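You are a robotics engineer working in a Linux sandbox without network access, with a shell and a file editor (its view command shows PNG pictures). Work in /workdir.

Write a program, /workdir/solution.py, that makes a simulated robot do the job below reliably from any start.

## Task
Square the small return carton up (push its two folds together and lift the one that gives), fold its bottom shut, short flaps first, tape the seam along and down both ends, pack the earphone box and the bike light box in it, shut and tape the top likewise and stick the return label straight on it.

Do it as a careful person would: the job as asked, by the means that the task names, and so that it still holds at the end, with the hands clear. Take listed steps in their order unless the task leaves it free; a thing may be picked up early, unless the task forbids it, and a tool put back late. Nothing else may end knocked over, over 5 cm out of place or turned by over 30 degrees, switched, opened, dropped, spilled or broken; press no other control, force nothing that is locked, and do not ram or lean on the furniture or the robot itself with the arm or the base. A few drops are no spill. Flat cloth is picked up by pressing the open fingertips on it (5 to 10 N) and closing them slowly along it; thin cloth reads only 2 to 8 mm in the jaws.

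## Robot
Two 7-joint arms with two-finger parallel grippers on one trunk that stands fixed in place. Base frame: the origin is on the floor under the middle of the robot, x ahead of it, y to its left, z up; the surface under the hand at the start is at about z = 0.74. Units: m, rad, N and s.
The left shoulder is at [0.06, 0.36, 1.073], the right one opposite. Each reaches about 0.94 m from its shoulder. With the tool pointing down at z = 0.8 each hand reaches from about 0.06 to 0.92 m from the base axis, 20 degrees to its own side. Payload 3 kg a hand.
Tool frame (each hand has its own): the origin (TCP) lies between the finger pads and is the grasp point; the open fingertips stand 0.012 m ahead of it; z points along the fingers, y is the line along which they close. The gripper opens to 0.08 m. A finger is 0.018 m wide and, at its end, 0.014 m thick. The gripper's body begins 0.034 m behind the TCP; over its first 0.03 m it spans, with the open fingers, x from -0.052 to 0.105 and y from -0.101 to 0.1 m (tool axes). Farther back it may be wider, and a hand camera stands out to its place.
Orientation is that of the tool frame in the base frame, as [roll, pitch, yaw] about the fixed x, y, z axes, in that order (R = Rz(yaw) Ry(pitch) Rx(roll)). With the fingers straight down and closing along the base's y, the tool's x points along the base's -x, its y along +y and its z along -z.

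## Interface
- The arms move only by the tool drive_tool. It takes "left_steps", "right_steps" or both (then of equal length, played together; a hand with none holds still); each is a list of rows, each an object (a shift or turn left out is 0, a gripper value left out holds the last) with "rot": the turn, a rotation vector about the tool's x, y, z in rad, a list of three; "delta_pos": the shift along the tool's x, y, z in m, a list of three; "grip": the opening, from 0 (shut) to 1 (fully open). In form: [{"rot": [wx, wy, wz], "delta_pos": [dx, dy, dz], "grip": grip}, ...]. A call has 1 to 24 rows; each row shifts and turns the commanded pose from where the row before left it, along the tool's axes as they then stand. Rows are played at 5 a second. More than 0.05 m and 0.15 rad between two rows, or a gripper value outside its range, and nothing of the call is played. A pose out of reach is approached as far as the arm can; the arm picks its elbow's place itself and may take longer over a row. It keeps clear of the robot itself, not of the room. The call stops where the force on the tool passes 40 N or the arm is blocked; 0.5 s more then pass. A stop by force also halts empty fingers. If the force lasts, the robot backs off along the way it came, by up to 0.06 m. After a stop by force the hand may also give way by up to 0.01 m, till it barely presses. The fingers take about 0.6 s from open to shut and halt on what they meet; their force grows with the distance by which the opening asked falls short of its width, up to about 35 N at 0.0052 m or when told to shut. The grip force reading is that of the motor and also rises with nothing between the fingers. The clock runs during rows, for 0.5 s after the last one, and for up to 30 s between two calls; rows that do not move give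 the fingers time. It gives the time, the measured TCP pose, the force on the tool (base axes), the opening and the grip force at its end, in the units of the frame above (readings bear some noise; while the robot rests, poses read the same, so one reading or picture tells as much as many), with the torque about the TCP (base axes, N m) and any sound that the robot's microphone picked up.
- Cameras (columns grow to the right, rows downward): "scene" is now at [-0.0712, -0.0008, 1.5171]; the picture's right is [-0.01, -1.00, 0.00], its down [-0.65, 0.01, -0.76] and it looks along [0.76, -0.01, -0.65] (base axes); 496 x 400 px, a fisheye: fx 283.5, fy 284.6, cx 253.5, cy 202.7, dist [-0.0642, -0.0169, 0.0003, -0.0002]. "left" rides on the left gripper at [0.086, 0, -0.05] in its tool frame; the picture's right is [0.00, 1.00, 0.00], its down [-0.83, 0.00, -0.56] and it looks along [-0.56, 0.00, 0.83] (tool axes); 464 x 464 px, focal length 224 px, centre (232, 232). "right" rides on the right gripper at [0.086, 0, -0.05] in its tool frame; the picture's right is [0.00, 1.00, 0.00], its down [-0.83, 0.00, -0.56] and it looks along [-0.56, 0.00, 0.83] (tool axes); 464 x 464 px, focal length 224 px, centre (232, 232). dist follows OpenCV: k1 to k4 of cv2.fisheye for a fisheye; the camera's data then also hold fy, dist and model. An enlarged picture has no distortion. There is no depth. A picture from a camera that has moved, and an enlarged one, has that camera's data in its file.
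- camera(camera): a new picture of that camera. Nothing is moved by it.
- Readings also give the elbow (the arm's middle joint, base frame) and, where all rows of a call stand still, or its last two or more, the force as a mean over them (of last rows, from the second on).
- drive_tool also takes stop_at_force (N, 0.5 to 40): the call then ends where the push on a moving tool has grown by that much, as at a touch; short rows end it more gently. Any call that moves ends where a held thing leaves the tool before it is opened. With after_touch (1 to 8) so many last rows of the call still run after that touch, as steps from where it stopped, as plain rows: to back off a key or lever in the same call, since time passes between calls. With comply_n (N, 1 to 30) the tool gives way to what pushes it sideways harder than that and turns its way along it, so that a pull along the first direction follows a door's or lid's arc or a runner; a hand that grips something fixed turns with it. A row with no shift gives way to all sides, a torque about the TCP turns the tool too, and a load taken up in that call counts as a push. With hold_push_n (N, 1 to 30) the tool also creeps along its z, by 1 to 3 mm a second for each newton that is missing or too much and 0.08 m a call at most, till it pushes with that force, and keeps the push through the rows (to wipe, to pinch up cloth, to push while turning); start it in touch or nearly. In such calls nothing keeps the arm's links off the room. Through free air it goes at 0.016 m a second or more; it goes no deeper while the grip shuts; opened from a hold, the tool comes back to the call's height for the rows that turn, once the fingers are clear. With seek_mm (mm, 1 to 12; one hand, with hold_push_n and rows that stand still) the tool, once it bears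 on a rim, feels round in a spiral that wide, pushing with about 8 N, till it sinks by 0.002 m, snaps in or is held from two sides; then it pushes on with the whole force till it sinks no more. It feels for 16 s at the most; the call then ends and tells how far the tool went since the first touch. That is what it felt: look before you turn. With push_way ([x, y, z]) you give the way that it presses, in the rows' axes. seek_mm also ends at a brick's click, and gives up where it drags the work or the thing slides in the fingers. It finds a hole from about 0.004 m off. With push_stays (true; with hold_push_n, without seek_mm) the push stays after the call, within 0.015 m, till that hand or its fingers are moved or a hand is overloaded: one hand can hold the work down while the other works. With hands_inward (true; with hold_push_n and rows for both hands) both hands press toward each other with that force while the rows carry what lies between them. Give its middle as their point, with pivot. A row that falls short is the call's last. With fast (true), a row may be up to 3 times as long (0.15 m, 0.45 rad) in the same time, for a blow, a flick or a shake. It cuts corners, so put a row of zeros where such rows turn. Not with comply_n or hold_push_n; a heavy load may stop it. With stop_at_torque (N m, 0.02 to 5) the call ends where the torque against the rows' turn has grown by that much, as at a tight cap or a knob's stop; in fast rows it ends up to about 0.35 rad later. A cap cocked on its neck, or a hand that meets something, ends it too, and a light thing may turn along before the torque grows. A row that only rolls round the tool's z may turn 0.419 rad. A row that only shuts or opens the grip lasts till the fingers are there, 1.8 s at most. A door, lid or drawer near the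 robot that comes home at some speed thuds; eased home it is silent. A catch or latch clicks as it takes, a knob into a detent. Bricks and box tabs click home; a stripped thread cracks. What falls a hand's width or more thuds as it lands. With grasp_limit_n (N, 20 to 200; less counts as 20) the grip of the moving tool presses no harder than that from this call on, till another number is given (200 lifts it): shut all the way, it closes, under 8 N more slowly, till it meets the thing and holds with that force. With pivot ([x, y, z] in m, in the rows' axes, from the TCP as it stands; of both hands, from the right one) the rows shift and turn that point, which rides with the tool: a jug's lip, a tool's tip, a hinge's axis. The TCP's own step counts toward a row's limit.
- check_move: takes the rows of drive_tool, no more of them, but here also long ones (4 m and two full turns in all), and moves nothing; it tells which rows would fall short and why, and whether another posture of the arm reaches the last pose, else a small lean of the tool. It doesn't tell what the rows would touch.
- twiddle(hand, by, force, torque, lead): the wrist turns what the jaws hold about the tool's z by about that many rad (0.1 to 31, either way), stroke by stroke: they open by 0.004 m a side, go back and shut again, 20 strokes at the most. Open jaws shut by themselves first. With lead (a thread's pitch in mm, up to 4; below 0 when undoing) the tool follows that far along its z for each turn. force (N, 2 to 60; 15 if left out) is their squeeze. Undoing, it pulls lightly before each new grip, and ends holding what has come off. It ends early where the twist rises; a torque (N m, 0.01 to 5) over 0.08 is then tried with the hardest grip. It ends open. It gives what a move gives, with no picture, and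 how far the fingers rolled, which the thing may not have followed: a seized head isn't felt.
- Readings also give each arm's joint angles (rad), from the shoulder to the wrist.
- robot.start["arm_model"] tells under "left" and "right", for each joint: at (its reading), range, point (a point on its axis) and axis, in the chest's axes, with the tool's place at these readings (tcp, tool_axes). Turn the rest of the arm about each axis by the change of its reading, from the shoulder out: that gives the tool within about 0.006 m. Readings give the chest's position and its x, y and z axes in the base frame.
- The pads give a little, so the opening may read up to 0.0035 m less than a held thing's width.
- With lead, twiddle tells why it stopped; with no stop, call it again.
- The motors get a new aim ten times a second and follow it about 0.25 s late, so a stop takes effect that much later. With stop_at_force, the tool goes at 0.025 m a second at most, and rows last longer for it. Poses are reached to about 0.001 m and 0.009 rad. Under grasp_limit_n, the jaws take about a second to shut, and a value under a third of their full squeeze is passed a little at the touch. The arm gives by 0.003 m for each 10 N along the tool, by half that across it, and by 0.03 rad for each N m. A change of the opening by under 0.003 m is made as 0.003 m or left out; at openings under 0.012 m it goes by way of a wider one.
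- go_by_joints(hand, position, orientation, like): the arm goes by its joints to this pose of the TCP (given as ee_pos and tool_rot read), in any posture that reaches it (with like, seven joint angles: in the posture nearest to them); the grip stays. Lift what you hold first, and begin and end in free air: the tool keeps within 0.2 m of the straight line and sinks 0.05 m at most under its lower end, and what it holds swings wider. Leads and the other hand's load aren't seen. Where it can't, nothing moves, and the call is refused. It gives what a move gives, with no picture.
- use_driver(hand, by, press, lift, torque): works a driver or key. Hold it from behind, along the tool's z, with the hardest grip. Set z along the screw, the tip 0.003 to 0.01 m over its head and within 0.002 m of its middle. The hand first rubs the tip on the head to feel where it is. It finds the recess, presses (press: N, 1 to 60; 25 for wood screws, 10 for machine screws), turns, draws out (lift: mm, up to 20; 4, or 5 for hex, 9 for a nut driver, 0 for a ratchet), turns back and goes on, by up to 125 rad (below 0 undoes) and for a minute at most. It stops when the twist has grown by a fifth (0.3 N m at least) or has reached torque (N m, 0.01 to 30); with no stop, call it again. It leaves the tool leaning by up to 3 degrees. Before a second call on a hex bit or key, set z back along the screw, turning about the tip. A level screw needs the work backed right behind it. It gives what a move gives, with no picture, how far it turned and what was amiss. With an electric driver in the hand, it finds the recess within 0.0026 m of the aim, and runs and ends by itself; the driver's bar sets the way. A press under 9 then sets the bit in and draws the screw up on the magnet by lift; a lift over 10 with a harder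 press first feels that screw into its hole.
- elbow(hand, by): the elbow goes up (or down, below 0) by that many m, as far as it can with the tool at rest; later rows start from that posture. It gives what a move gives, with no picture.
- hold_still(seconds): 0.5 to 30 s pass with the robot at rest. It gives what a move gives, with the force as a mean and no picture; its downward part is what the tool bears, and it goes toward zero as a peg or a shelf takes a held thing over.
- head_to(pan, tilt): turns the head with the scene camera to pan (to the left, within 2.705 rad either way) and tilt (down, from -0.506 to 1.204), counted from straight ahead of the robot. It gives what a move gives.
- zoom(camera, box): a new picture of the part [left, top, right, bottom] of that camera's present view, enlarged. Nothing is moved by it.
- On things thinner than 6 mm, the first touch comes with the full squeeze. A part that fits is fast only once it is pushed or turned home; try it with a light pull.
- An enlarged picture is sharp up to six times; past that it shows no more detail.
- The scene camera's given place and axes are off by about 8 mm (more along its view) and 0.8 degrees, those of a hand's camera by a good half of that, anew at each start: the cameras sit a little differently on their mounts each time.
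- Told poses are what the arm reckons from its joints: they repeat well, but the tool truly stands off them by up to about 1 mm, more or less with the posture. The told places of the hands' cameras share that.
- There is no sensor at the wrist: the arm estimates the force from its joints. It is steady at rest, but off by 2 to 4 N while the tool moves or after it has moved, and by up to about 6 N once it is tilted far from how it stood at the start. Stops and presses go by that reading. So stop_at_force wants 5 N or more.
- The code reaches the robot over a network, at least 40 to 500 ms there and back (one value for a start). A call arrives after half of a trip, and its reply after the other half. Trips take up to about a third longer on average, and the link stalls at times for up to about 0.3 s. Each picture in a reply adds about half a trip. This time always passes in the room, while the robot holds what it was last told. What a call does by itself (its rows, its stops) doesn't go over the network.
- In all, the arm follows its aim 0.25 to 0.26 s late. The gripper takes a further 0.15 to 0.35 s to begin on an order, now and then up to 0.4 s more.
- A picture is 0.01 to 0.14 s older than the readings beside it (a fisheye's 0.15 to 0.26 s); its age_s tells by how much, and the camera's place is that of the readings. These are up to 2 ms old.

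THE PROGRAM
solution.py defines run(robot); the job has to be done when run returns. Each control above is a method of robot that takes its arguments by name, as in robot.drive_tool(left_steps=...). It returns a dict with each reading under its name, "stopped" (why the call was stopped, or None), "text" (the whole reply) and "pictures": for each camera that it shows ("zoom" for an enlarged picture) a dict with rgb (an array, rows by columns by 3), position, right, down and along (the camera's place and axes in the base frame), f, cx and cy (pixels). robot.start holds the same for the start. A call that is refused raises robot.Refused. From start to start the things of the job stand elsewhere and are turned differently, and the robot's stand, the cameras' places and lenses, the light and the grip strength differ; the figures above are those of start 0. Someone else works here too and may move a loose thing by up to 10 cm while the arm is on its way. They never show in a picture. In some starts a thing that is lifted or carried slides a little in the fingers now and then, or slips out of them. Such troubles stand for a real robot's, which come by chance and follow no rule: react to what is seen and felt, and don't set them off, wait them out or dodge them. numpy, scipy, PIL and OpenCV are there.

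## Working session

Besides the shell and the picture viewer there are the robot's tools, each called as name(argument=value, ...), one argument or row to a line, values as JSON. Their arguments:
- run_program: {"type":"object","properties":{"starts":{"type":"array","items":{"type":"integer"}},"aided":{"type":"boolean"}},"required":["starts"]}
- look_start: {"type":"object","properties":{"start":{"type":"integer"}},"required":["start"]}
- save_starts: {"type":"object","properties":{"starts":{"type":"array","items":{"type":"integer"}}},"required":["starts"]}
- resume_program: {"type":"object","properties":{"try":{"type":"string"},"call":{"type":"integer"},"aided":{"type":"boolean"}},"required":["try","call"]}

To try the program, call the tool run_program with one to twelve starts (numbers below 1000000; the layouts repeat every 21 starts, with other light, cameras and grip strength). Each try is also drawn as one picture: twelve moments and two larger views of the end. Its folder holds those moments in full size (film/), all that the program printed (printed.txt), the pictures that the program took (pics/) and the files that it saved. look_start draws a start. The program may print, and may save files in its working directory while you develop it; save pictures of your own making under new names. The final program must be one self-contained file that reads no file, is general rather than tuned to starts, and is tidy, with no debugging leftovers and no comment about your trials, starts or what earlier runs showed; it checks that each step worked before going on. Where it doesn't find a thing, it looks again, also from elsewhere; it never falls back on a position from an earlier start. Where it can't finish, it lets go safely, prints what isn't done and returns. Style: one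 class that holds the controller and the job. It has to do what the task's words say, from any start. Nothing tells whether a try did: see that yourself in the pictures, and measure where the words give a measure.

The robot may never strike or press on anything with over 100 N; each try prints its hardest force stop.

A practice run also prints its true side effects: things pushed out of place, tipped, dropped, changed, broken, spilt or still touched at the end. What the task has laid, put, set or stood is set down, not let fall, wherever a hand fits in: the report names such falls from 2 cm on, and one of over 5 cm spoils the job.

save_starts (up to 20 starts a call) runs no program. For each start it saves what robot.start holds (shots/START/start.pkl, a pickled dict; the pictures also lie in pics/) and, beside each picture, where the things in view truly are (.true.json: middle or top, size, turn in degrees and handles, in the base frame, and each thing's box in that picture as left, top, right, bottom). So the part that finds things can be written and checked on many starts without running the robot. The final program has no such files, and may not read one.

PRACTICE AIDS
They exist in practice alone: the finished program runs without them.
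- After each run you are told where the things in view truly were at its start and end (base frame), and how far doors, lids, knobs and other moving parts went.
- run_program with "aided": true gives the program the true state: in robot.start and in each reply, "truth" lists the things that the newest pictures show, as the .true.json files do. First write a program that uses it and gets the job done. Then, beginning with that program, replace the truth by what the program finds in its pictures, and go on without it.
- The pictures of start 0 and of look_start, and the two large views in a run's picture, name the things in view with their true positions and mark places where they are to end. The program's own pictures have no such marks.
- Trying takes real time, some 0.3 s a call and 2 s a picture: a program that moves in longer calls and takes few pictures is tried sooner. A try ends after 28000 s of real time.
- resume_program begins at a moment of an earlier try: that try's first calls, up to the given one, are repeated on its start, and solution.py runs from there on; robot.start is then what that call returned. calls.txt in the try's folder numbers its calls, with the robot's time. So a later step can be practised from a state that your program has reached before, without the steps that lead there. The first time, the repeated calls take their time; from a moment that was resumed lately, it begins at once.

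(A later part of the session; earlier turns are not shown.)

```bash
cd /workdir && sed -n 420,800p job.py
```

```text
    def is_parked(self, hand):
        return np.linalg.norm(self.aim[hand][0] - self.parked(hand)[0]) < 0.002

    def park(self, *hands):
        """Takes hands up and out of the way, and their arms into the usual posture."""
        paths = {}
        for hand in hands:
            x, y, z = self.aim[hand][0]
            if not self.is_parked(hand):
                paths[hand] = [(vec(min(x, 0.74), y, max(z, self.rim + 0.11, 0.95)),), self.parked(hand)]
        if paths:
            self.move(**paths)
        for hand in hands:
            if abs(self.now[hand + '_joint angles'][2] - HOME[hand][2]) > 0.15:
                self.jump(hand, self.parked(hand), HOME[hand])

    def withdraw(self, hand):
        """Opens a hand a little, draws it back along its fingers and parks it."""
        if self.is_parked(hand):
            return
        p, axes = self.aim[hand]
        back = p - 0.06 * axes[:, 2]
        self.grip(hand, min(0.08, self.opening(hand) + 0.03))
        self.go(hand, (back,), (vec(back[0], back[1], max(back[2], 1.06)),), step=0.025, slack=1.0)
        self.jump(hand, self.parked(hand), HOME[hand])

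    def let_go(self):
        """After a mishap: sets down what a hand still carries and frees both hands."""
        carried, self.carried = self.carried, None
        remedies = [lambda hand=hand: self.withdraw(hand) for hand in HANDS * 2]
        if carried and self.opening(carried.hand) > 0.015:
            remedies.insert(0, carried.set_down)
        for remedy in remedies:
            try:
                remedy()
            except self.mishaps as mishap:
                print('While letting go:', mishap)

    def attempt(self, action, *args):
        """Does something and tells whether it went without a mishap."""
        try:
            action(*args)
        except self.mishaps as mishap:
            print('Mishap:', mishap)
            self.let_go()
            return False
        return True

    # ---------------------------------------------------------------- looking

    @property
    def rim(self):
        return RIMS[self.stance]

    def picture(self, hand):
        """A new picture of a hand's camera, placed as the camera truly sits on its mount."""
        shot = self.robot.camera(camera=hand)['pictures'][hand]
        tcp, tool = self.position(hand), self.axes(hand)
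        shift, turn = self.mounts[hand]
        spin = tool @ turning(turn) @ tool.T
        return SimpleNamespace(rgb=np.asarray(shot['rgb'], np.float32), f=shot['f'], centre=vec(shot['cx'], shot['cy']) - 0.5,
                               position=tcp + spin @ (vec(*shot['position']) + tool @ shift - tcp),
                               axes=spin @ np.array([shot['right'], shot['down'], shot['along']]).T, tcp=tcp, tool=tool)

    def calibrate_by_pads(self, hand):
        """Finds how far a camera sits off its told place from where it sees its own finger pads."""
        picture, inner = self.picture(hand), self.opening(hand) / 2
        pads = [block(span(0.009), (side * inner, side * (inner + 0.0085)), span(0.009)) for side in (1, -1)]

        def shape(*shift):
            return [picture.tcp + (pad - vec(*shift)) @ picture.tool.T for pad in pads]

        def like(rgb):
            return np.clip((2.6 - rgb.mean(-1) / dark) / 1.6, -0.3, 1.3)

        dark = np.percentile(picture.rgb.mean(2)[cover(picture, shape(0, 0, 0)) > 0], 30) + 1e-3
        shift, quality = fit([(picture, like, shape)], [0] * 3, [0.005] * 3, (0.012, 0.008, 0.005, 0.003, 0.002, 0.002), 0.003)
        if quality > 0.4:
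            self.mounts[hand] = shift, np.zeros(3)
        self.report('pads %s %s %.2f' % (hand, np.round(shift * 1000, 1), quality))

    def calibrate_by_carton(self, pictures):
        """Finds how each camera is turned on its mount from pairs of pictures of the flat carton."""
        def view(picture, first):
            def shape(x, y, yaw, *turns):
                spin = picture.tool @ turning(turns[first:first + 3]) @ picture.tool.T
                return [picture.tcp + (solid - picture.tcp) @ spin for solid in carton_shape('flat', OPEN)(x, y, yaw)]
            return picture, likeness(picture, 'carton'), shape

        views = [view(picture, 3 * (k % 2)) for k, picture in enumerate(pictures)]
        values, quality = fit(views, [self.carton.x, self.carton.y, self.carton.yaw] + [0] * 6, [0.02, 0.02, 5] + [0.3] * 6,
                              (0.02, 0.012, 0.008, 0.005, 0.004, 0.003), 0.02)
        if quality > 0.5:
            self.mounts = {hand: (self.mounts[hand][0], turn) for hand, turn in zip(HANDS, (values[3:6], values[6:]))}
        self.report('mounts %s %.2f' % (np.round(values[3:], 2), quality))

    def see(self, kind, hand):
        """Looks for a loose thing in a new picture and tells whether it is there."""
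        shape, level, period, _ = model(kind)
        picture = self.picture(hand)
        score, guess = max(spots([picture], kind, shape, level, period, self.gun_line - 0.05 if kind == 'label' else 1.0))
        values, quality = fit([(picture, likeness(picture, kind), shape)], guess, (0.02, 0.02, 10),
                              (0.012, 0.008, 0.005, 0.004, 0.003), 0.008)
        found = score > 0.3
        if found:
            x, y, yaw = values if quality > 0.4 else guess
            self.things[kind] = frame(x, y, wrap(yaw, period, 90 if kind in BOXES else 0), FEEDER if kind == 'label' else 0)
        self.report('see %s %.2f %.2f' % (kind, score, quality))
        return found

    def search(self, kind):
        """Looks over the table for a loose thing, from one place after another."""
        for hand in sorted(HANDS, key=lambda hand: hand != model(kind)[3]):
            self.park(hand)
            for x, y, z, side in LOOKOUTS:
                self.go(hand, (vec(x, y * SIDE[hand], z), down(side * SIDE[hand]), 0.08), rest=2, slack=1.0)
                if self.see(kind, hand):
                    self.park(hand)
                    return
            self.park(hand)
        raise Trouble('the %s is not to be seen' % kind)

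    def approach(self, kind, hover):
        """Hovers over a loose thing until a close picture shows it where the hand expects it, and gives its place."""
        _, _, period, hand = model(kind)
        for _ in range(4):
            expected = self.things[kind]
            hover(expected)
            if not self.see(kind, hand):
                self.withdraw(hand)
                self.search(kind)
                continue
            found = self.things[kind]
            if close(frame(found.x, found.y, wrap(found.yaw, period, expected.yaw)), expected, 0.02, 15):
                return found
        raise Trouble('the %s does not stay in its place' % kind)

    def view_carton(self, azimuth):
        """Pictures of the carton from the left and the right, each from an azimuth counted from straight ahead."""
        distance, slant = (0.46, 34) if self.stance == 'flat' else (0.42, 42)
        middle = 0 if self.stance in ('flat', 'lying') else self.work_place().yaw
        poses = {}
        for hand in HANDS:
            side = middle + SIDE[hand] * azimuth
            camera = self.carton.point(up(self.rim - 0.04)) + distance * rz(side) @ vec(sin(slant), 0, cos(slant))
            poses[hand] = camera - down(side, 26 - slant) @ CAMERA, down(side, 26 - slant), 0.08
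        self.both(poses, rest=2, slack=1.0)
        return [self.picture(hand) for hand in HANDS]

    def match_carton(self, pictures, states):
        """The quality, place and state (stance, flaps) that fit pictures best; what is expected is favoured."""
        likes = [likeness(picture, 'carton') for picture in pictures]

        def match(state, guess, favour):
            views = [(picture, like, carton_shape(*state)) for picture, like in zip(pictures, likes)]
            (x, y, yaw, _), quality = fit(views, [*guess, 0], (0.02, 0.02, 8, 3), (0.04, 0.03, 0.02, 0.012, 0.008, 0.005, 0.004), 0.02)
            return quality + favour + 0.03 * (state == states[0]), frame(x, y, wrap(yaw, 180, self.carton.yaw)), state

        matches = [match(state, (self.carton.x, self.carton.y, self.carton.yaw), 0) for state in states]
        if max(quality for quality, _, _ in matches) < 0.65:
            matches += [match(state, guess, -0.06) for state in states
                        for _, guess in spots(pictures, 'carton', carton_shape(*state), RIMS[state[0]] - 0.04, 180)[::3]]
        return max(matches, key=lambda found: found[0])

    def find_carton(self, *states):
        """Finds where the carton is and which of some states it is in; the first is the expected one."""
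        self.park(*HANDS)
        for azimuth, least in ((130, 0.5), (105, 0.42), (140, 0.4), (120, 0.35)):
            self.pictures = self.view_carton(azimuth)
            quality, place, state = self.match_carton(self.pictures, states or [(self.stance, self.flaps)])
            self.report('match %.2f %s' % (quality, state))
            if quality > least:
                in_full_view = close(place, self.carton, 0.05, 360)
                self.carton, (self.stance, self.flaps) = place, state
                if in_full_view:
                    self.report('found carton')
                    return
        raise Trouble('the carton is not to be seen')

    def survey(self):
        """Calibrates the hand cameras and finds all things."""
        self.both({hand: (*self.parked(hand), 0.08) for hand in HANDS}, rest=2)
        for hand in HANDS:
            self.calibrate_by_pads(hand)
        overview = [self.picture(hand) for hand in HANDS]
        _, self.carton, _ = self.match_carton(overview, [('flat', OPEN)])
        self.find_carton()
        self.calibrate_by_carton(overview + self.pictures + self.view_carton(90))
        self.search('tape gun')
        self.gun_line = self.things['tape gun'].y
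        for kind in ('label', *BOXES):
            self.search(kind)
        self.gun_line += self.gun_crowding()

    # ---------------------------------------------------------------- places

    def squaring_place(self):
        return frame(0.655, max(0.035, self.gun_line + 0.32), 0)

    def work_place(self):
        """Where the carton is folded and taped: clear of the gun, its seam toward the right arm."""
        y = np.clip(self.gun_line + 0.22, 0.0, 0.09)
        return frame(0.64 - 0.15 * y, y, -18 + 75 * y)

    def box_row(self):
        return max(0.445, self.squaring_place().y + 0.33)

    def at(self, x, y, z, axes, opening=None):
        """A pose given along the carton's seam, across it and above the hinges of its long flaps."""
        return self.carton.pose(vec(x, y, self.rim + z), axes, opening)

    # ---------------------------------------------------------------- boxes

    @staticmethod
    def box_grip(name, box, tilt):
        """The grip on a box from above and its lean along the box; with no tilt given it leans as the reach needs."""
        away = vec(box.x - 0.06, box.y - 0.36)
        bearing = np.degrees(np.arctan2(away[1], away[0]))
        side, across, depth = wrap(box.yaw, 180, bearing + 72), 0.0, -0.001
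        if tilt is None:
            lean = np.clip((np.linalg.norm(away) - 0.765) / 0.0042, 0, 28)
            tilt, across, depth = lean * cos(side - bearing), lean * sin(side - bearing), 0.008
        return box.point(up(TABLE + BOXES[name][2] - depth)), down(side, tilt) @ rx(-across), tilt

    def take_box(self, name, tilt=None):
        """Grips a box gently and lifts it. Gives how far the hand is above the box's foot, and the box's height."""
        def hover(box):
            p, axes, _ = self.box_grip(name, box, tilt)
            self.go('left', (p - 0.1 * axes[:, 2] * vec(1, 1, 0) + up(0.1), axes), rest=2)

        self.go('left', (vec(0.6, 0.36, 1.02), down(100), 0.08))
        p, axes, tilt = self.box_grip(name, self.approach(name, hover), tilt)
        self.go('left', (p - 0.045 * axes[:, 2], axes), (p, axes), step=0.02, rest=1)
        self.grip('left', 0.0, limit=20)
        self.report('gripped ' + name)
        width, _, height = BOXES[name]
        if not height - 0.005 < self.opening('left') < width + 0.006:
            raise Trouble('the %s is not in the hand' % name)
        on_its_side = self.opening('left') < (width + height) / 2 - 0.002
        self.carried = SimpleNamespace(hand='left', set_down=lambda: self.put_box_aside(name, p[2], tilt))
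        self.shift('left', up(0.02), step=0.01)
        self.shift('left', up(0.03) - 0.04 * axes[:, 2] * vec(1, 1, 0), step=0.02)
        return p[2] - TABLE, width if on_its_side else height

    def put_box_aside(self, name, height, tilt):
        """Sets the carried box down in the row to the left of the carton, away from the other box."""
        others = [self.things[other].origin for other in BOXES if other != name and other not in self.packed]
        places = [vec(x, self.box_row(), 0) for x in (0.63, 0.76, 0.695, 0.80)]
        place = max(places, key=lambda p: min([np.linalg.norm(p - other) for other in others] + [0.125]))
        x, y, z = self.aim['left'][0]
        if y < 0.3 and self.stance == 'upright':
            self.shift('left', up(max(0.0, 0.98 - z)), step=0.02)
        self.go('left', (place + up(self.aim['left'][0][2]), down(90, tilt)), (place + up(height + 0.03),))
        self.go('left', (place + up(height + 0.001),), step=0.015, rest=1)
        self.carried = None
        self.grip('left', 0.08)
        self.shift('left', up(0.1))

    def set_aside(self, name, nearest):
        """Sees to it that a box lies within easy reach and no farther right than a line."""
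        def move_box():
            self.take_box(name)
            self.carried.set_down()

        for tries_left in range(5, -1, -1):
            self.search(name)
            if self.things[name].y > nearest and self.things[name].x < 0.81:
                return
            if tries_left:
                self.attempt(move_box)
        raise Trouble('the %s cannot be set aside' % name)

    def clear_work_area(self):
        for name in sorted(BOXES, key=lambda name: self.things[name].x):
            self.set_aside(name, self.box_row() - 0.03)

    # ---------------------------------------------------------------- squaring

    def slide_flat(self):
        """Presses on the flat carton with both hands and slides it square in front of the robot."""
        start, goal = self.carton, self.squaring_place()

        def hands(place, height):
            return {hand: (place.point(vec(0, 0.125 * SIDE[hand], TABLE + 2 * CARD + TIP + height)), down(90 * SIDE[hand]), 0.0)
                    for hand in HANDS}

        aside = frame(start.x, max(start.y, 0.3 * start.y + 0.7 * goal.y), start.yaw)
        self.both(hands(start, 0.12), hands(start, 0.015))
        self.both(hands(start, -0.002), step=0.005, rest=2)
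        self.both(*[hands(between(aside, goal, share), -0.002) for share in np.linspace(0, 1, 6)], step=0.012, rest=1)
        self.both(hands(goal, 0.06), step=0.02)
        self.carton = goal

    def push_folds_together(self):
        """Pushes the two folds together, lifts the right one and bends the tube past square till it stays."""
        x, y = self.carton.x, self.carton.y
        tube = min(y + HALF_W, 0.11)

        def base(angle):
            return np.interp(angle, [25, 75], [y + HALF_W, tube])

        def right(angle, gap=0.0, height=0.0):
            hinge = vec(x, base(angle) - HALF_L - 2 * HALF_W * cos(angle), TABLE + CARD + 2 * HALF_W * sin(angle))
            return hinge + vec(0, -0.007 - gap, 0.0115 + height), down(-90, np.interp(angle, [84, 88], [-5, 0])), 0.055

        def left(angle, gap=0.0, height=0.0):
            edge = vec(x, base(angle) + HALF_L + 0.0025 + gap, TABLE + height + np.interp(angle, [0, 40, 85], [0.0035, 0.006, 0.028]))
            axes = down(90, -np.interp(angle, [0, 30, 85], [8, 16, 38]))
            return edge - axes @ vec(-0.009, 0, TIP), axes, 0.055

        def hands(angle, gap=None, height=0.0):
            gap = -np.interp(angle, [8, 30, 50], [0.009, 0.002, 0.0]) if gap is None else gap
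            return {'left': left(angle, gap, height), 'right': right(angle, gap, height)}

        self.both(hands(2, 0.012, 0.06))
        self.both(hands(2, 0.012, 0.007), step=0.02, rest=1)
        self.both(hands(2, 0.012), hands(2, 0.0), hands(2), step=0.002, rest=1)
        self.report('squeezed')
        for angles in ([3, 4, 5, 6, 8, 10, 12, 15, 18], range(21, 52, 3), range(54, 85, 3)):
            self.both(*[hands(angle) for angle in angles], rest=2)
        self.go('right', right(88, 0.001, -0.0035), step=0.002, rest=2)
        self.report('pinned')
        self.go('left', left(85, 0.02, 0.002), step=0.003)
        self.go('left', left(85, 0.05, 0.03), left(85, 0.12, 0.2), self.parked('left'))
        self.go('right', *[right(angle, 0.002, -0.002) for angle in range(90, 135, 4)], rest=2)
        self.report('overbent')
        self.wait(20)
        self.go('right', *[right(angle, 0.002, -0.002) for angle in range(128, 91, -4)])
        self.go('right', right(92, 0.002, 0.01), step=0.003)
        self.shift('right', vec(-0.02, -0.03, 0.1))
        self.carton, self.stance = frame(x, tube, 0), 'lying'

    def square_up(self):
        self.find_carton()
        for _ in range(7):
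            in_place = close(self.carton, self.squaring_place(), 0.02, 2.5)
            self.attempt(self.push_folds_together if in_place else self.slide_flat)
            self.find_carton(*sorted((('lying', OPEN), ('flat', OPEN)), key=lambda state: state[0] != self.stance))
            if self.stance == 'lying':
                return
        raise Trouble('the carton does not stay square')

    def lift_tube(self):
        """Takes the lying tube by its upper flap, stands it bottom up and turns it to the work place."""
        start, goal = self.carton, self.work_place()
        half_height = FLAP + WALL / 2
        grasp = vec(0.019 - half_height, 0, HALF_W + CARD / 2)

        def held(place, pitch=0.0, lift=0.0, back=0.0):
            middle = vec(-back, 0, TABLE + half_height * sin(pitch) + (HALF_W + CARD) * cos(pitch) + lift)
            return place.pose(middle + ry(pitch) @ grasp, ry(pitch) @ down(-90) @ rx(90))

        self.go('right', (vec(0.5, -0.05, 1.08), down(200), 0.05))
        self.jump('right', held(start, lift=0.12, back=0.055), [1.32, 0.72, -0.35, 1.93, -1.95, 1.14, 1.19])
        self.go('right', held(start, back=0.055))
        self.go('right', held(start), step=0.015, rest=1)
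        self.grip('right', 0.0, limit=30)
        self.report('pinched')
        if abs(self.opening('right') - CARD) > 0.0025:
            raise Trouble('the flap is not between the fingers')
        stood, turned = frame(0.6, max(0.06, goal.y + 0.02), 0), frame(goal.x, goal.y, goal.yaw - 90)
        path = [held(between(start, stood, pitch / 90), pitch, np.interp(pitch, [0, 10, 30, 90], [0, 0.01, 0.025, 0.02]))
                for pitch in range(0, 91, 10)]
        path += [held(between(stood, turned, share), 90, 0.02) for share in np.linspace(0.1, 1, 10)]
        self.carton = frame(stood.x, stood.y, 35)
        self.go('right', *path, step=0.02, turn=0.1, rest=1)
        self.go('right', held(turned, 90), step=0.005, rest=2)
        self.grip('right', 0.04)
        self.shift('right', up(0.06), step=0.02)
        self.carton, self.stance = goal, 'bottom up'

    def stand_bottom_up(self):
        for _ in range(4):
            self.attempt(self.lift_tube)
            self.find_carton(*sorted((('bottom up', OPEN), ('lying', OPEN)), key=lambda state: state[0] != self.stance))
            if self.stance == 'bottom up':
                return
        raise Trouble('the carton cannot be stood up')

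    # ---------------------------------------------------------------- shifting the standing carton
```

```bash
cd /workdir && sed -n 800,1130p job.py
```

```text
    # ---------------------------------------------------------------- shifting the standing carton

    def pushing_height(self):
        """How far above the hinges of the long flaps the fingers go to push the carton about."""
        return FLAP - 0.012 if self.flaps[0] == 0 else -0.012

    def push_round(self, angle):
        """Pushes the carton at opposite corners, so that it turns clockwise on the spot."""
        start = self.carton
        faces = [(side * spot, side * outward) for side in (1, -1)
                 for spot, outward in ((vec(-HALF_L - CARD, 0.05, 0), vec(-1, 0, 0)), (vec(-0.05, -HALF_W - CARD, 0), vec(0, -1, 0)))]
        spot, outward = max(faces, key=lambda face: (rz(start.yaw - angle / 2) @ face[0])[1] / np.linalg.norm(face[0]))

        def hands(turn, gap, lift=0.0):
            place = frame(start.x, start.y, start.yaw - turn, self.rim + self.pushing_height() + lift)
            finger = abs(place.axes @ outward) @ vec(0.013, 0.009, 0)
            return {hand: (place.point(SIDE[hand] * (spot + outward * (finger + gap))), down(90 * SIDE[hand], -10), 0.0) for hand in HANDS}

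        self.both(hands(0, 0.012, 0.1))
        self.both(hands(0, 0.012), step=0.02)
        self.carton = frame(start.x, start.y, start.yaw - angle / 2)
        self.both(*[hands(turn, 0) for turn in np.linspace(0, angle, 19)], step=0.008, rest=1)
        self.both(hands(angle, 0.012), hands(angle, 0.012, 0.1), step=0.015)
        self.carton = frame(start.x, start.y, start.yaw - angle)

    def straighten(self):
        """Takes the carton between the open fingers of both hands and slides it to the work place."""
        start, goal = self.carton, self.work_place()

        def hands(place, gap, lift=0.0):
            return {hand: place.pose(vec(0, SIDE[hand] * (HALF_W + CARD + 0.011 + gap), self.rim + self.pushing_height() + lift),
                                     down(90 * SIDE[hand], -10), 0.08) for hand in HANDS}

        self.both(hands(start, 0.015, 0.1))
        self.both(hands(start, 0.015), step=0.02)
        self.both(hands(start, -0.003), step=0.004, rest=1)
        self.report('between the hands')
        self.both(*[hands(between(start, goal, share), -0.003) for share in np.linspace(0.2, 1, 5)], step=0.008, turn=0.05, rest=1)
        self.both(hands(goal, 0.015), step=0.005)
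        self.both(hands(goal, 0.015, 0.1), step=0.025)
        self.carton = goal

    def bring_to_work_place(self, distance=0.02, angle=4):
        """Turns and slides the standing carton till it is at the work place; a small rest is put up with."""
        goal = self.work_place()
        for tries in range(7):
            if close(self.carton, goal, distance + 0.003 * tries, angle + 0.7 * tries):
                return
            if self.carton.yaw - goal.yaw > 25:
                self.attempt(self.push_round, min(self.carton.yaw - goal.yaw, 92))
            else:
                self.attempt(self.straighten)
            self.find_carton()
        raise Trouble('the carton cannot be brought to its place')

    def turn_round(self):
        """Makes the carton's ends change places."""
        self.carton = frame(self.carton.x, self.carton.y, self.carton.yaw + 180)
        self.front_is_left = not self.front_is_left
        self.taped = {{'near end': 'far end', 'far end': 'near end'}.get(part, part) for part in self.taped}
        self.bring_to_work_place()

    # ---------------------------------------------------------------- folding

    def fold_short_flaps(self):
        """Pinches both short flaps to true the carton, then pushes them in past level till their creases keep the fold."""
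        def hands(out, tip, opening, twist=0.0):
            return {hand: self.at(end * (HALF_L + out), y, tip + TIP - 0.004, down(twist - 90, lean), opening)
                    for hand, end, y, lean in (('left', -1, -0.002, 0), ('right', 1, 0.0076, -15))}

        self.both(hands(0.002, 0.12, 0.05))
        self.both(hands(0.002, 0.058, 0.05), step=0.02)
        self.both(hands(0.002, 0.058, 0.0, 1.0), rest=6, grasp_limit_n=200)
        self.report('trued')
        self.both(hands(0.002, 0.058, 0.012, 1.0), rest=3)
        self.both(hands(0.002, 0.095, 0.012), hands(0.042, 0.095, 0.012), hands(0.042, 0.048, 0.012), step=0.02)
        self.both(*[hands(0.042 - 0.016 * k, 0.048 - 0.016 * k, 0.012 + 0.068 * k) for k in np.linspace(0, 1, 12)], rest=2)
        self.both(hands(0.026, 0.02, 0.08), hands(0.024, 0.0, 0.08), step=0.005, rest=2)
        self.both(hands(0.024, -0.012, 0.08), step=0.004, rest=2)
        self.wait(7)
        self.report('short flaps held')
        given = all(self.lag(hand)[2] < 0.009 for hand in HANDS)
        self.both(hands(0.024, 0.03, 0.08), step=0.012)
        self.both(hands(0.024, 0.12, 0.08))
        if not given:
            raise Trouble('a short flap has jammed')

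    def fold_long_flaps(self):
        """The left hand holds the short flaps while the right turns one long flap in; then it sweeps the other."""
        def pinch(angle, x, lift=0.0):
            return self.at(*(vec(x, -HALF_W, lift) + rx(-angle) @ vec(0, -CARD / 2, 0.052)), rx(-angle) @ down(0, 90))

        def hold(tip):
            return self.at(0, -0.013, tip + 0.0145, down(-90, 25), 0.08)

        def sweep(angle, gap=0.0, lift=0.0):
            r = np.interp(angle, [0, 90], [0.056, 0.035])
            y = HALF_W - r * sin(angle) + (CARD + gap) * cos(angle) - 0.04
            y = max(y, HALF_W - FLAP * sin(angle) + CARD + gap - 0.04) if angle < 0 else y
            return self.at(-0.005, y, r * cos(angle) + (CARD + gap) * sin(angle) + TIP + lift, down(180), 0.08)

        left_angle, right_angle = self.flaps[:2]
        short_flaps_loose = right_angle <= 0
        self.move(left=hold(0.12), right=(self.carton.point(vec(-0.1, -0.25, 1.08)), down(200), 0.05))
        self.jump('right', pinch(right_angle, -0.19, 0.06), [1.15, 0.33, -0.3, 2.33, -1.88, 1.31, -0.43])
        self.move(left=hold(0.03 if short_flaps_loose else 0.12), right=pinch(right_angle, -0.16), step=0.025)
        self.move(left=hold(-0.001 if short_flaps_loose else 0.12), right=pinch(right_angle, -0.098), step=0.01, rest=1)
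        self.grip('right', 0.0, limit=200)
        self.report('holding')
        if abs(self.opening('right') - CARD) > 0.0025:
            raise Trouble('the long flap is not between the fingers')
        if short_flaps_loose:
            self.go('right', *[pinch(angle, -0.098) for angle in np.arange(right_angle, 46, 4)], rest=1)
            p, axes, _ = hold(0)
            self.go('left', (p - 0.03 * axes[:, 2],), step=0.01)
            self.shift('left', up(0.1))
        self.move(left=sweep(left_angle, 0.018, 0.07), right=pinch(65, -0.098))
        self.go('left', sweep(left_angle, 0.018), step=0.025)
        self.go('left', *[sweep(angle) for angle in np.arange(left_angle, 66, 5)], step=0.01, rest=1)
        self.grip('right', 0.012)
        self.go('right', pinch(65, -0.17), step=0.015)
        self.go('left', sweep(80), sweep(90, -0.008), step=0.004, rest=2)
        self.report('straddled')
        self.shift('right', vec(-0.04, -0.12, 0.08))
        self.jump('right', (vec(0.52, -0.3, 1.05), down(180)), HOME['right'])
        self.wait(2)
        self.shift('left', up(0.05), step=0.012)

    def bend_flaps(self, action, goal, *partly):
        """Works on the flaps until they are seen to rest at the given angles."""
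        for _ in range(3):
            before = self.flaps
            possible = (goal, before, *partly) if self.attempt(action) else (before, *partly)
            self.find_carton(*[(self.stance, flaps) for flaps in dict.fromkeys(possible)])
            if self.flaps == goal:
                return
        raise Trouble('the flaps do not stay as they are bent')

    def fold_shut(self):
        self.bring_to_work_place(0.03, 7)
        long_flap = self.flaps[0]
        self.bend_flaps(self.fold_short_flaps, (long_flap, long_flap, SHORT_FOLD, SHORT_FOLD))
        self.bend_flaps(self.fold_long_flaps, FOLDED, FOLDED, (long_flap, *FOLDED[1:]))

    # ---------------------------------------------------------------- the tape gun

    def gun_crowding(self):
        """How far the gun's handle has to come to the left for the palm to clear the label feeder."""
        feeder = self.things['label'].point(block(np.linspace(-0.05, 0.093, 15), span(0.059), (0,)))
        feeder = self.things['tape gun'].local(feeder)
        beside = feeder[abs(feeder[:, 0] - GUN_GRIP[0]) < 0.04, 1]
        return np.clip(beside.max(initial=-1.0) - GUN_GRIP[1] + 0.114, 0, 0.025)

    def find_gun(self):
        """Hovers over the gun. Where the feeder leaves the palm no room, the fingers draw the handle away from it."""
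        def hover(gun):
            self.go('right', gun.pose(GUN_GRIP + up(0.09), down(180), 0.08), rest=2)

        self.park('right')
        for _ in range(3):
            gun = self.approach('tape gun', hover)
            shift = self.gun_crowding()
            if shift < 0.005:
                break
            p, axes, _ = gun.pose(GUN_GRIP + vec(0, shift, 0), down(180))
            self.go('right', (p + up(0.04), axes), (p,), step=0.015, rest=1)
            self.go('right', *[(p, axes, width) for width in np.linspace(0.08, 0.02, 13)], rest=3, grasp_limit_n=200)
            self.report('gun drawn aside')
            self.grip('right', 0.05)
            self.shift('right', up(0.06), step=0.02)
            self.things['tape gun'] = frame(*gun.point(vec(0, shift, 0))[:2], gun.yaw)
        self.gun_home = self.gun_home or self.things['tape gun']

    def grip_gun(self):
        gun = self.things['tape gun']
        self.go('right', gun.pose(GUN_GRIP + up(0.04), down(180), 0.05), gun.pose(GUN_GRIP, down(180)), step=0.015, rest=1)
        self.grip('right', 0.0, limit=200)
        self.gun_slide = np.zeros(2)
        self.report('gun gripped')
        if abs(self.opening('right') - HANDLE_WIDTH) > 0.004:
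            raise Trouble('the tape gun is not in the hand')

    def measure_gun_slide(self):
        """Sees how far the handle has slid toward the fingertips and pivoted between the pads."""
        picture = self.picture('right')

        def shape(slide, pivot):
            return [picture.tcp + (handle_solid() @ down(180) @ ry(pivot).T + up(slide)) @ picture.tool.T]

        values, quality = fit([(picture, lambda rgb: np.clip(1.3 * tint(rgb, 'tape gun'), -0.3, 1.3), shape)],
                              self.gun_slide, (0.005, 15), (0.012, 0.008, 0.005, 0.003, 0.002), 0.004)
        if quality > 0.4:
            self.gun_slide = values
        self.report('gun slide %s %.2f' % (np.round(values * [1000, 1], 1), quality))

    def with_gun(self, p, axes, opening=None):
        """The hand's pose that puts the gun where a hand at the given pose would have it if it had not slid."""
        slide, pivot = self.gun_slide
        axes = axes @ ry(-pivot)
        return p - slide * axes[:, 2], axes, opening

    @staticmethod
    def gun_raising(gun):
        """Poses that turn a lying gun nearly upright while its head, too heavy for the grip, slides on the table."""
        head = gun.point(GUN_GRIP + down(180) @ ROLLER) * vec(1, 1, 0)
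        spin = Rotation.from_matrix(GUN_UPRIGHT @ down(180).T).as_rotvec(degrees=True) / 120
        poses = [gun.pose(GUN_GRIP, down(180))[:2]]
        for turn, share in zip((2, 6, 12, 20, 30, 40, 50, 60, 70, 80, 88), (0, 0, 0.03, 0.15, 0.35, 0.55, 0.75, 0.9, 1, 1, 1)):
            axes = rz(gun.yaw * (1 - share) - 0.45 * max(0, turn - 50)) @ turning(spin * turn) @ down(180)
            lean = np.hypot(*axes[:2, 2])
            height = max(-0.029 * axes[2, 2] + 0.006 * lean, -0.025 * axes[2, 2] + ROLLER_R * lean)
            poses.append((head + vec((0.68 - head[0]) * share, 0, TABLE + height + 0.001) - axes @ ROLLER, axes))
        return poses

    def take_gun(self):
        self.grip_gun()
        self.carried = SimpleNamespace(hand='right', set_down=self.lay_gun_down)
        self.go('right', *self.gun_raising(self.things['tape gun'])[1:], step=0.02, turn=0.1)
        self.shift('right', up(0.03), step=0.015)
        self.shift('right', up(0.09), step=0.03)
        self.report('raised')

    def lay_gun_down(self):
        """Lays the gun in its place, from above it or from wherever the hand is in raising it."""
        poses = [self.with_gun(*pose) for pose in self.gun_raising(self.gun_home)]
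        p, axes, _ = poses[-1]
        if self.aim['right'][0][2] > p[2] + 0.02:
            self.go('right', (p + up(0.12), axes), (p + up(0.02),), step=0.03, turn=0.12)
        self.go('right', *[pose for pose in poses[:0:-1] if pose[0][2] < self.aim['right'][0][2] + 0.005], poses[0],
                step=0.02, turn=0.1, rest=1)
        self.report('gun back')
        self.carried = None
        self.grip('right', 0.05)
        self.shift('right', up(0.09))
        self.things['tape gun'] = self.gun_home

    def tidy_gun(self):
        """Sees to it that the gun lies where it was taken from, sliding it there if need be."""
        def slide():
            self.find_gun()
            self.grip_gun()
            self.go('right', *[between(self.things['tape gun'], self.gun_home, share).pose(GUN_GRIP + up(0.001), down(180))
                               for share in np.linspace(0, 1, 8)], step=0.01, turn=0.06, rest=1)
            self.grip('right', 0.05)
            self.shift('right', up(0.09))

        for _ in range(3):
            self.search('tape gun')
            if close(self.things['tape gun'], self.gun_home, 0.02, 12):
                return
            self.attempt(slide)
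        print('The tape gun may not be quite in its place.')

    # ---------------------------------------------------------------- taping

    def roller(self, x, z, slant, y=0.0):
        """The right hand's pose with the gun's roller over the seam; slant leans the handle toward the robot."""
        axes = ry(-slant) @ GUN_UPRIGHT
        return self.with_gun(*self.at(*(vec(x, y, z) - axes @ ROLLER), axes))

    def steadying(self, x, y, z, lean):
        """The open left hand leaning out beside the carton, with its upper fingertip over a point of the top."""
        axes = down(180) @ rx(lean)
        return self.at(*(vec(x, y, CARD + z) - axes @ vec(0, -0.04, TIP)), axes, 0.08)

    def steady_carton(self):
        self.go('left', self.steadying(0.03, 0.14, 0.05, 50), self.steadying(0.03, 0.056, 0.015, 50), step=0.03)
        self.go('left', self.steadying(0.03, 0.056, -0.009, 50), step=0.005, rest=2)

    def load(self):
        """The force on the gun in the carton's axes, and its torque about the fingers."""
        return np.append(self.force('right') @ self.carton.axes, self.now['right_torque'] @ self.axes('right')[:, 2])

    def roll(self, stops, inward, push, depth, tries):
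        """Rolls along one face through stops (x, z, slant), keeping up a push. Where no tape is heard to run, it
        goes back and presses harder. Gives the depth that the push needed, or None if the tape did not take."""
        across = inward[0] < 0
        give = 0.0017 if across else 0.0005

        def pose(stop, deep):
            return self.roller(*(vec(*stop[:2]) + deep * inward), stop[2])

        def missing():
            load = self.load() - self.idle_load
            return push - (load[3] / ROLLER[0] if across else -load[[0, 2]] @ inward)

        for _ in range(3 if across else 8):
            self.go('right', pose(stops[0], depth), step=0.004, rest=3)
            self.report('press %.4f %.1f' % (depth, push - missing()))
            if missing() < 0.15 * push:
                break
            depth += min(0.8 * give * missing(), 0.004)
        for start, end in zip(stops, stops[1:]):
            for attempt in range(tries):
                if attempt:
                    self.go('right', pose(end, depth - 0.012), pose(start, depth - 0.012), step=0.006)
                    depth += 0.002
                    self.go('right', pose(start, depth), step=0.004, rest=1)
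                self.heard = ''
                self.go('right', pose(end, depth), step=0.005, turn=0.05, rest=3)
                self.report('roll %s %.4f %.1f %s' % (np.round(end, 3), depth, push - missing(), self.heard))
                if 'rip' in self.heard:
                    depth += np.clip(0.5 * give * missing(), -0.002, 0.002)
                    break
            else:
                return None
        return depth

    def tape_far_end(self, first):
        """Tapes up the far end and round its edge, and tells whether the tape took."""
        wall, top = HALF_L + CARD + ROLLER_R, CARD + ROLLER_R
        self.go('right', self.roller(wall + 0.012, -TAIL, 6), step=0.02, rest=3)
        self.idle_load[3] = self.load()[3]
        depth = self.roll([(wall, z, 6) for z in (-TAIL, -0.033, -0.009)], vec(-1, 0), 5.6, 0.008, 2)
        if depth is not None:
            self.go('right', *[self.roller(wall - ROLLER_R + (ROLLER_R - depth) * cos(angle), (top - 0.004) * sin(angle), 6)
                               for angle in range(0, 76, 15)], step=0.003)
        self.go('right', self.roller(wall + (0.004 if depth is None else -0.002), top + 0.005, 6),
                self.roller(first, top + 0.005, 0), step=0.006)
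        return depth is not None

    def tape_along(self, stops, depth):
        depth = self.roll([(x, CARD + ROLLER_R, slant) for x, slant in stops], vec(0, -1), 8, depth, 5)
        if depth is None:
            raise Trouble('the tape does not take on the seam')
        return depth

    def tape_near_end(self, depth):
        """Swings the gun round the near edge, tapes down that end and cuts the strip by tipping the gun."""
        self.go('right', *[self.roller(-HALF_L - 0.021 * sin(angle), 0.02 * cos(angle), 6 + angle * 98 / 90)
                           for angle in range(0, 91, 10)], self.roller(-HALF_L - 0.021, -0.009, 104), step=0.005, rest=3)
```

```bash
cd /workdir && sed -n 1130,1442p job.py
```

```text
                           for angle in range(0, 91, 10)], self.roller(-HALF_L - 0.021, -0.009, 104), step=0.005, rest=3)
        self.idle_load = self.load()
        if self.roll([(-HALF_L - CARD - ROLLER_R, z, 104) for z in (-0.009, -0.033, -TAIL)], vec(1, 0), 6.5, depth, 3) is None:
            raise Trouble('the tape does not take on the near end')
        self.taped.add('near end')
        self.heard = ''
        self.go('right', *[self.roller(np.interp(slant, [24, 35, 55, 80, 104], [-0.2, -0.17, -0.155, -0.145, -0.135]), -TAIL, slant)
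                           for slant in range(104, 23, -8)], self.roller(-0.2, 0.04, 18), step=0.02, turn=0.1)
        self.report('away ' + self.heard)

    def leave_carton(self):
        """Takes the left hand off the carton and lays the gun down."""
        self.shift('left', up(0.04), step=0.015)
        self.move(left=[self.at(0.0, 0.22, 0.15, down(180)), self.parked('left')], right=self.roller(-0.1, 0.07, 0),
                  step=0.03, turn=0.12)
        self.go('right', self.roller(-0.03, 0.07, 0, -0.15), step=0.03, rest=2)
        self.measure_gun_slide()
        self.lay_gun_down()

    def break_off(self):
        """Lifts the gun clear in the middle of a strip and lays it down."""
        roller = self.carton.local(self.position('right') + self.axes('right') @ ROLLER)
        self.shift('right', up(self.rim + 0.1 - roller[2]), step=0.02, slack=1.0)
        self.leave_carton()

    def lay_strip(self):
        """Lays one strip: up the far end if the grip is strong enough to press there, along the seam and down the
        near end. A seam that is taped already only gets the last part."""
        whole = 'seam' not in self.taped
        self.find_gun()
        if whole:
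            self.go('left', self.at(-0.04, 0, 0.08, down(180), 0.08))
            self.go('left', self.at(-0.04, 0, 0.05, down(180)), self.at(-0.04, 0, TIP - 0.005, down(180)), step=0.008)
        else:
            self.go('left', self.at(-0.02, 0.19, 0.14, down(180), 0.08))
            self.steady_carton()
        self.take_gun()
        first = HALF_L - 0.007 if whole else -0.02
        far_end = whole and 'far end' not in self.taped and self.now['right_finger_force'] > 28
        over = (HALF_L + 0.035, 0.04, 0) if far_end else (first, 0.04, -8)
        self.go('right', self.roller(*over, -0.16), self.roller(*over), step=0.03, turn=0.12, rest=3)
        self.carried.set_down = self.break_off
        self.idle_load = self.load()
        self.measure_gun_slide()
        if np.any(abs(self.gun_slide) > (0.009, 4.5)):
            raise Trouble('the tape gun has slid in the fingers')
        depth = 0.001
        if whole:
            far_end = far_end and self.tape_far_end(first)
            depth = self.tape_along([(first, 0), (0.08, -4), (0.055, -8)], depth)
            if far_end:
                self.taped.add('far end')
            self.shift('left', up(0.03), step=0.01)
            self.go('left', self.at(-0.04, 0.17, 0.06, down(180)), step=0.03)
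            self.steady_carton()
        stops = np.linspace(min(first, 0.055), -HALF_L + 0.004, 6 if whole else 3)
        depth = self.tape_along([(x, np.interp(x, [-0.05, 0.055], [6, -8])) for x in stops], depth)
        self.taped.add('seam')
        self.tape_near_end(depth)
        self.leave_carton()

    def seam_shows_tape(self):
        """Whether the latest pictures show tape along the seam, at the height that it has in the present stance."""
        seam = self.carton.point(block(np.linspace(-0.1, 0.1, 11), span(0.012), (self.rim + CARD,)))
        return max(share_like(picture, 'tape', seam) for picture in self.pictures) > 0.7

    def tape_seam(self):
        self.taped = set()
        for _ in range(7):
            if {'seam', 'near end'} <= self.taped:
                self.turn_round()
            self.bring_to_work_place()
            if not self.attempt(self.lay_strip):
                self.search('tape gun')
            self.find_carton((self.stance, SHUT), (self.stance, FOLDED))
            if not self.seam_shows_tape():
                self.taped.discard('seam')
            self.flaps = SHUT if 'seam' in self.taped else self.flaps
            self.report('taped %s' % sorted(self.taped))
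            if len(self.taped) == 3:
                self.tidy_gun()
                return
        raise Trouble('the tape does not hold')

    # ---------------------------------------------------------------- turning over and packing

    def flip(self):
        """Clamps the long walls between the fingertips of both hands and turns the carton end over end."""
        start, goal = self.carton, self.work_place()
        low, high, squeeze = TABLE + FLAP + WALL / 2, 0.925, -0.005

        def clamp(place, turn, middle, gap):
            slope = np.interp(turn, [0, 60, 120, 180], [12, 0, 0, -12])
            poses = {}
            for hand in HANDS:
                axes = down(90 * SIDE[hand], slope - 90)
                tip = vec(0, SIDE[hand] * (HALF_W + CARD + gap + 0.009 * abs(sin(slope))), -0.016)
                poses[hand] = place.pose(up(middle) + ry(turn) @ (tip - TIP * axes[:, 2]), ry(turn) @ axes, 0.08)
            return poses

        self.both({hand: self.at(0, 0.2 * SIDE[hand], 0.12, down(90 * SIDE[hand], -25), 0.08) for hand in HANDS})
        self.both(clamp(start, 0, low + 0.13, 0.05), clamp(start, 0, low, 0.012))
        self.both(clamp(start, 0, low, squeeze), step=0.003, rest=2)
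        self.report('clamped')
        if (self.lag('left') - self.lag('right')) @ start.axes[:, 1] < 0.005:
            raise Trouble('the carton is not between the hands')
        self.both(clamp(start, 0, low + 0.015, squeeze), clamp(goal, 0, high, squeeze), step=0.012, rest=2)
        for turns in (range(5, 91, 5), range(95, 181, 5)):
            self.both(*[clamp(goal, turn, high, squeeze) for turn in turns], rest=2)
        low = TABLE + CARD + WALL / 2
        self.both(clamp(goal, 180, low + 0.015, squeeze), step=0.015)
        self.both(clamp(goal, 180, low, squeeze), step=0.004, rest=2)
        self.report('set down')
        self.carton = goal
        self.both(clamp(goal, 180, low, 0.015), step=0.005)
        self.both(clamp(goal, 180, low + 0.04, 0.03), clamp(goal, 180, 1.04, 0.1))
        for hand in HANDS:
            self.jump(hand, self.parked(hand), HOME[hand])

    def turn_upright(self):
        for _ in range(3):
            self.bring_to_work_place(0.02, 6)
            self.attempt(self.flip)
            self.find_carton()
            if not self.seam_shows_tape():
                self.stance, self.flaps = 'upright', OPEN
                self.find_carton()
                return
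        raise Trouble('the carton cannot be turned upright')

    def spread_long_flaps(self):
        """Bends both long flaps outward so that a hand fits into the carton."""
        def hands(angle, gap=0.0, lift=0.0):
            poses = {}
            for hand in HANDS:
                axes = down(90 * SIDE[hand], -25)
                edge = vec(0, SIDE[hand] * (HALF_W + 0.058 * sin(angle) - gap), 0.058 * cos(angle) + lift)
                poses[hand] = self.at(*(edge - axes @ vec(0.009, 0, TIP)), axes, 0.05)
            return poses

        self.both(hands(0, 0.018, 0.08))
        self.both(hands(0, 0.018), step=0.02)
        self.both(*[hands(angle, np.interp(angle, [0, 25], [0.008, 0])) for angle in range(0, 56, 5)], rest=2)
        self.wait(6)
        self.both(hands(15, 0.01), step=0.01)
        self.both(hands(15, 0.01, 0.08))

    def in_carton(self, height):
        """The left hand's pose over the middle of the carton, leaning so that its camera clears the rim."""
        return self.at(0, 0.001, height, down(90, PACKING_TILT))

    def put_box_in(self, name):
        """Takes a box and sets it down in the middle of the carton, on what lies there."""
        reach, height = self.take_box(name, PACKING_TILT)
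        x, y, _ = self.aim['left'][0]
        self.go('left', (vec(0.32 + x / 2, y, 0.98), down(90, PACKING_TILT)), self.in_carton(0.14), step=0.03)
        self.go('left', self.in_carton(0.05), step=0.02, rest=2)
        self.go('left', self.in_carton(TABLE + CARD + sum(self.packed.values()) + reach + 0.005 - self.rim), step=0.008, rest=2)
        self.report('inside')
        self.carried = None
        self.grip('left', 0.075)
        self.go('left', self.in_carton(0.13), step=0.015)
        self.packed[name] = height

    def is_inside(self, name):
        self.go('left', self.in_carton(0.13), rest=2)
        floor = self.carton.point(block(np.arange(-0.1, 0.1, 0.005), np.arange(-0.07, 0.07, 0.005), (TABLE + 0.05,)))
        share = share_like(self.picture('left'), name, floor, 0.3)
        self.report('packed %s %.3f' % (name, share))
        return share > 0.035

    def pack(self):
        self.bring_to_work_place(0.03, 7)
        self.bend_flaps(self.spread_long_flaps, SPREAD, SPREAD)
        for name in BOXES:
            for _ in range(6):
                self.set_aside(name, 0.25)
                self.attempt(self.put_box_in, name)
                inside = self.is_inside(name)
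                self.find_carton()
                if inside:
                    self.packed.setdefault(name, BOXES[name][2])
                    break
                self.packed.pop(name, None)
            else:
                raise Trouble('the %s cannot be packed' % name)

    # ---------------------------------------------------------------- the label

    @staticmethod
    def scooping(label, x, z, opening):
        """The right hand leaning over a label, with the edge of its lower fingertip at a point along and above it."""
        axes = down(270) @ rx(90 - LABEL_PITCH)
        return label.pose(vec(x, 0, z) - axes @ vec(0, opening / 2, TIP), axes, opening)

    def holding_tab(self, label, angle, opening, lift=0.0):
        """The grip on the raised tab while the rest of the label stands on its far end at an angle."""
        body = 2 * LABEL_HALF[0] - LABEL_TAB
        return self.scooping(label, LABEL_HALF[0] - body * cos(angle) - 0.01 * cos(LABEL_PITCH),
                             body * sin(angle) + 0.01 * sin(LABEL_PITCH) + lift, opening)

    def take_label(self):
        """Raises the tab that overhangs the feeder with one finger, pinches it and peels the label off."""
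        wide = 0.06

        def hover(label):
            bearing = np.degrees(np.arctan2(label.y + 0.36, label.x - 0.2))
            wrist = np.clip((label.yaw - bearing) / 12, -1.2, 1.2)
            self.grip('right', wide)
            self.jump('right', self.scooping(label, -0.09, 0.06, wide), [np.radians(bearing), 0.5, 0.0, 2.1, wrist, 0.2, -1.57 - 1.4 * wrist])
            self.wait(0.5)

        def raising(angle, opening, back=0.0):
            edge = vec(LABEL_TAB - LABEL_HALF[0] - 0.028 * cos(angle) - back, 0.028 * sin(angle))
            return self.scooping(label, *(edge + 0.019 * vec(cos(LABEL_PITCH), -sin(LABEL_PITCH))), opening)

        label = self.approach('label', hover)
        self.go('right', self.scooping(label, -0.064, 0.005, wide), raising(-10, wide, 0.009), step=0.01)
        self.go('right', raising(-10, wide), step=0.004, rest=1)
        self.go('right', *[raising(angle, wide) for angle in range(-5, LABEL_PITCH + 1, 5)], rest=1)
        self.go('right', *[raising(LABEL_PITCH, width) for width in np.linspace(wide, 0, 16)], rest=4, grasp_limit_n=200)
        self.report('label pinched')
        self.go('right', *[self.scooping(label, x, z, 0) for x, z in ((-0.035, 0.025), (-0.05, 0.06), (-0.08, 0.16))], step=0.01)
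        self.report('label peeled')

    def label_place(self):
        return frame(*self.carton.point(vec(0, HALF_W / 2, 0))[:2], self.carton.yaw, self.rim + CARD)

    def stick_label(self):
        """Lays the label on the front flap, far end first; the left hand pins it while the right lets go."""
        def pin(y, z):
            return self.steadying(0.042, y, z, 54)

        self.take_label()
        place = self.label_place()
        self.jump('right', self.holding_tab(place, LABEL_PITCH + 5, 0, 0.06), [0.7, 0.5, 0.0, 1.9, -0.9, 0.55, 0.1])
        self.report('label over')
        self.go('right', self.holding_tab(place, LABEL_PITCH + 5, 0, 0.01), step=0.02)
        self.go('right', *[self.holding_tab(place, angle, 0) for angle in range(LABEL_PITCH + 5, -1, -5)], step=0.005, rest=2)
        self.report('label laid')
        self.go('left', pin(0.17, 0.1), pin(0.12, 0.015))
        self.go('left', pin(0.063, 0.012), pin(0.063, -0.007), step=0.006, rest=2)
        self.report('label pinned')
        self.go('right', *[self.holding_tab(place, 0, width) for width in (0.012, 0.02)], rest=3)
        self.shift('right', place.axes @ vec(-0.035, 0, 0.003), step=0.004, rest=2)
        self.report('label left')
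        self.shift('right', place.axes @ vec(-0.035, -0.03, 0.08), step=0.015)
        self.jump('right', self.parked('right'), HOME['right'])
        self.go('left', pin(0.07, 0.04), step=0.01)
        self.report('label free')

    def press_label(self, label):
        """Presses the label on with the fingertips, from its far end to its tab."""
        for x in (0.035, 0.005, -0.025, -0.04):
            self.go('left', label.pose(vec(x, 0, 0.035), down(180), 0.025))
            self.go('left', label.pose(vec(x, 0, TIP - 0.005), down(180)), step=0.006, rest=4)
            self.report('label pressed')
            self.go('left', label.pose(vec(x, 0, 0.035), down(180)), step=0.01)

    def see_label_on_carton(self):
        """The label's place on the front flap in the latest pictures, or None."""
        place = self.label_place()
        shape = slab_shape(*LABEL_HALF, self.rim + CARD + 0.001)
        views = [(picture, likeness(picture, 'label'), shape) for picture in self.pictures]
        values, quality = fit(views, (place.x, place.y, place.yaw), (0.01, 0.01, 6), (0.02, 0.012, 0.008, 0.005, 0.004), 0.008)
        self.report('label seen %s %.1f %.2f' % (np.round(place.local(vec(*values[:2], 0))[:2] * 1000, 1), values[2] - place.yaw, quality))
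        return frame(*values, place.origin[2]) if quality > 0.4 else None

    def label_carton(self):
        if not self.front_is_left:
            self.turn_round()
        for _ in range(3):
            self.bring_to_work_place(0.02, 7)
            self.search('label')
            self.attempt(self.stick_label)
            self.find_carton()
            label = self.see_label_on_carton()
            if label and self.attempt(self.press_label, label):
                self.find_carton()
                label = self.see_label_on_carton()
                if label and close(label, self.label_place(), 0.02, 8):
                    self.park(*HANDS)
                    return
                raise Trouble('the label does not sit straight')
        raise Trouble('the label cannot be stuck on')

    # ---------------------------------------------------------------- the job

    def report(self, what):
        pass

    def steps(self):
        return [('find the things', self.survey), ('clear the work area', self.clear_work_area),
                ('square the carton', self.square_up), ('stand it bottom up', self.stand_bottom_up),
                ('fold the bottom', self.fold_shut), ('tape the bottom', self.tape_seam),
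                ('turn it upright', self.turn_upright), ('pack the boxes', self.pack),
                ('fold the top', self.fold_shut), ('tape the top', self.tape_seam), ('stick the label on', self.label_carton)]

    def run(self):
        steps = self.steps()
        for done, (_, step) in enumerate(steps):
            try:
                step()
            except self.mishaps as mishap:
                self.let_go()
                print('Stopped:', mishap)
                print('Not done:', ', '.join(name for name, _ in steps[done:]))
                return
        print('The carton is packed, taped and labelled.')


def run(robot):
    Job(robot).run()
```

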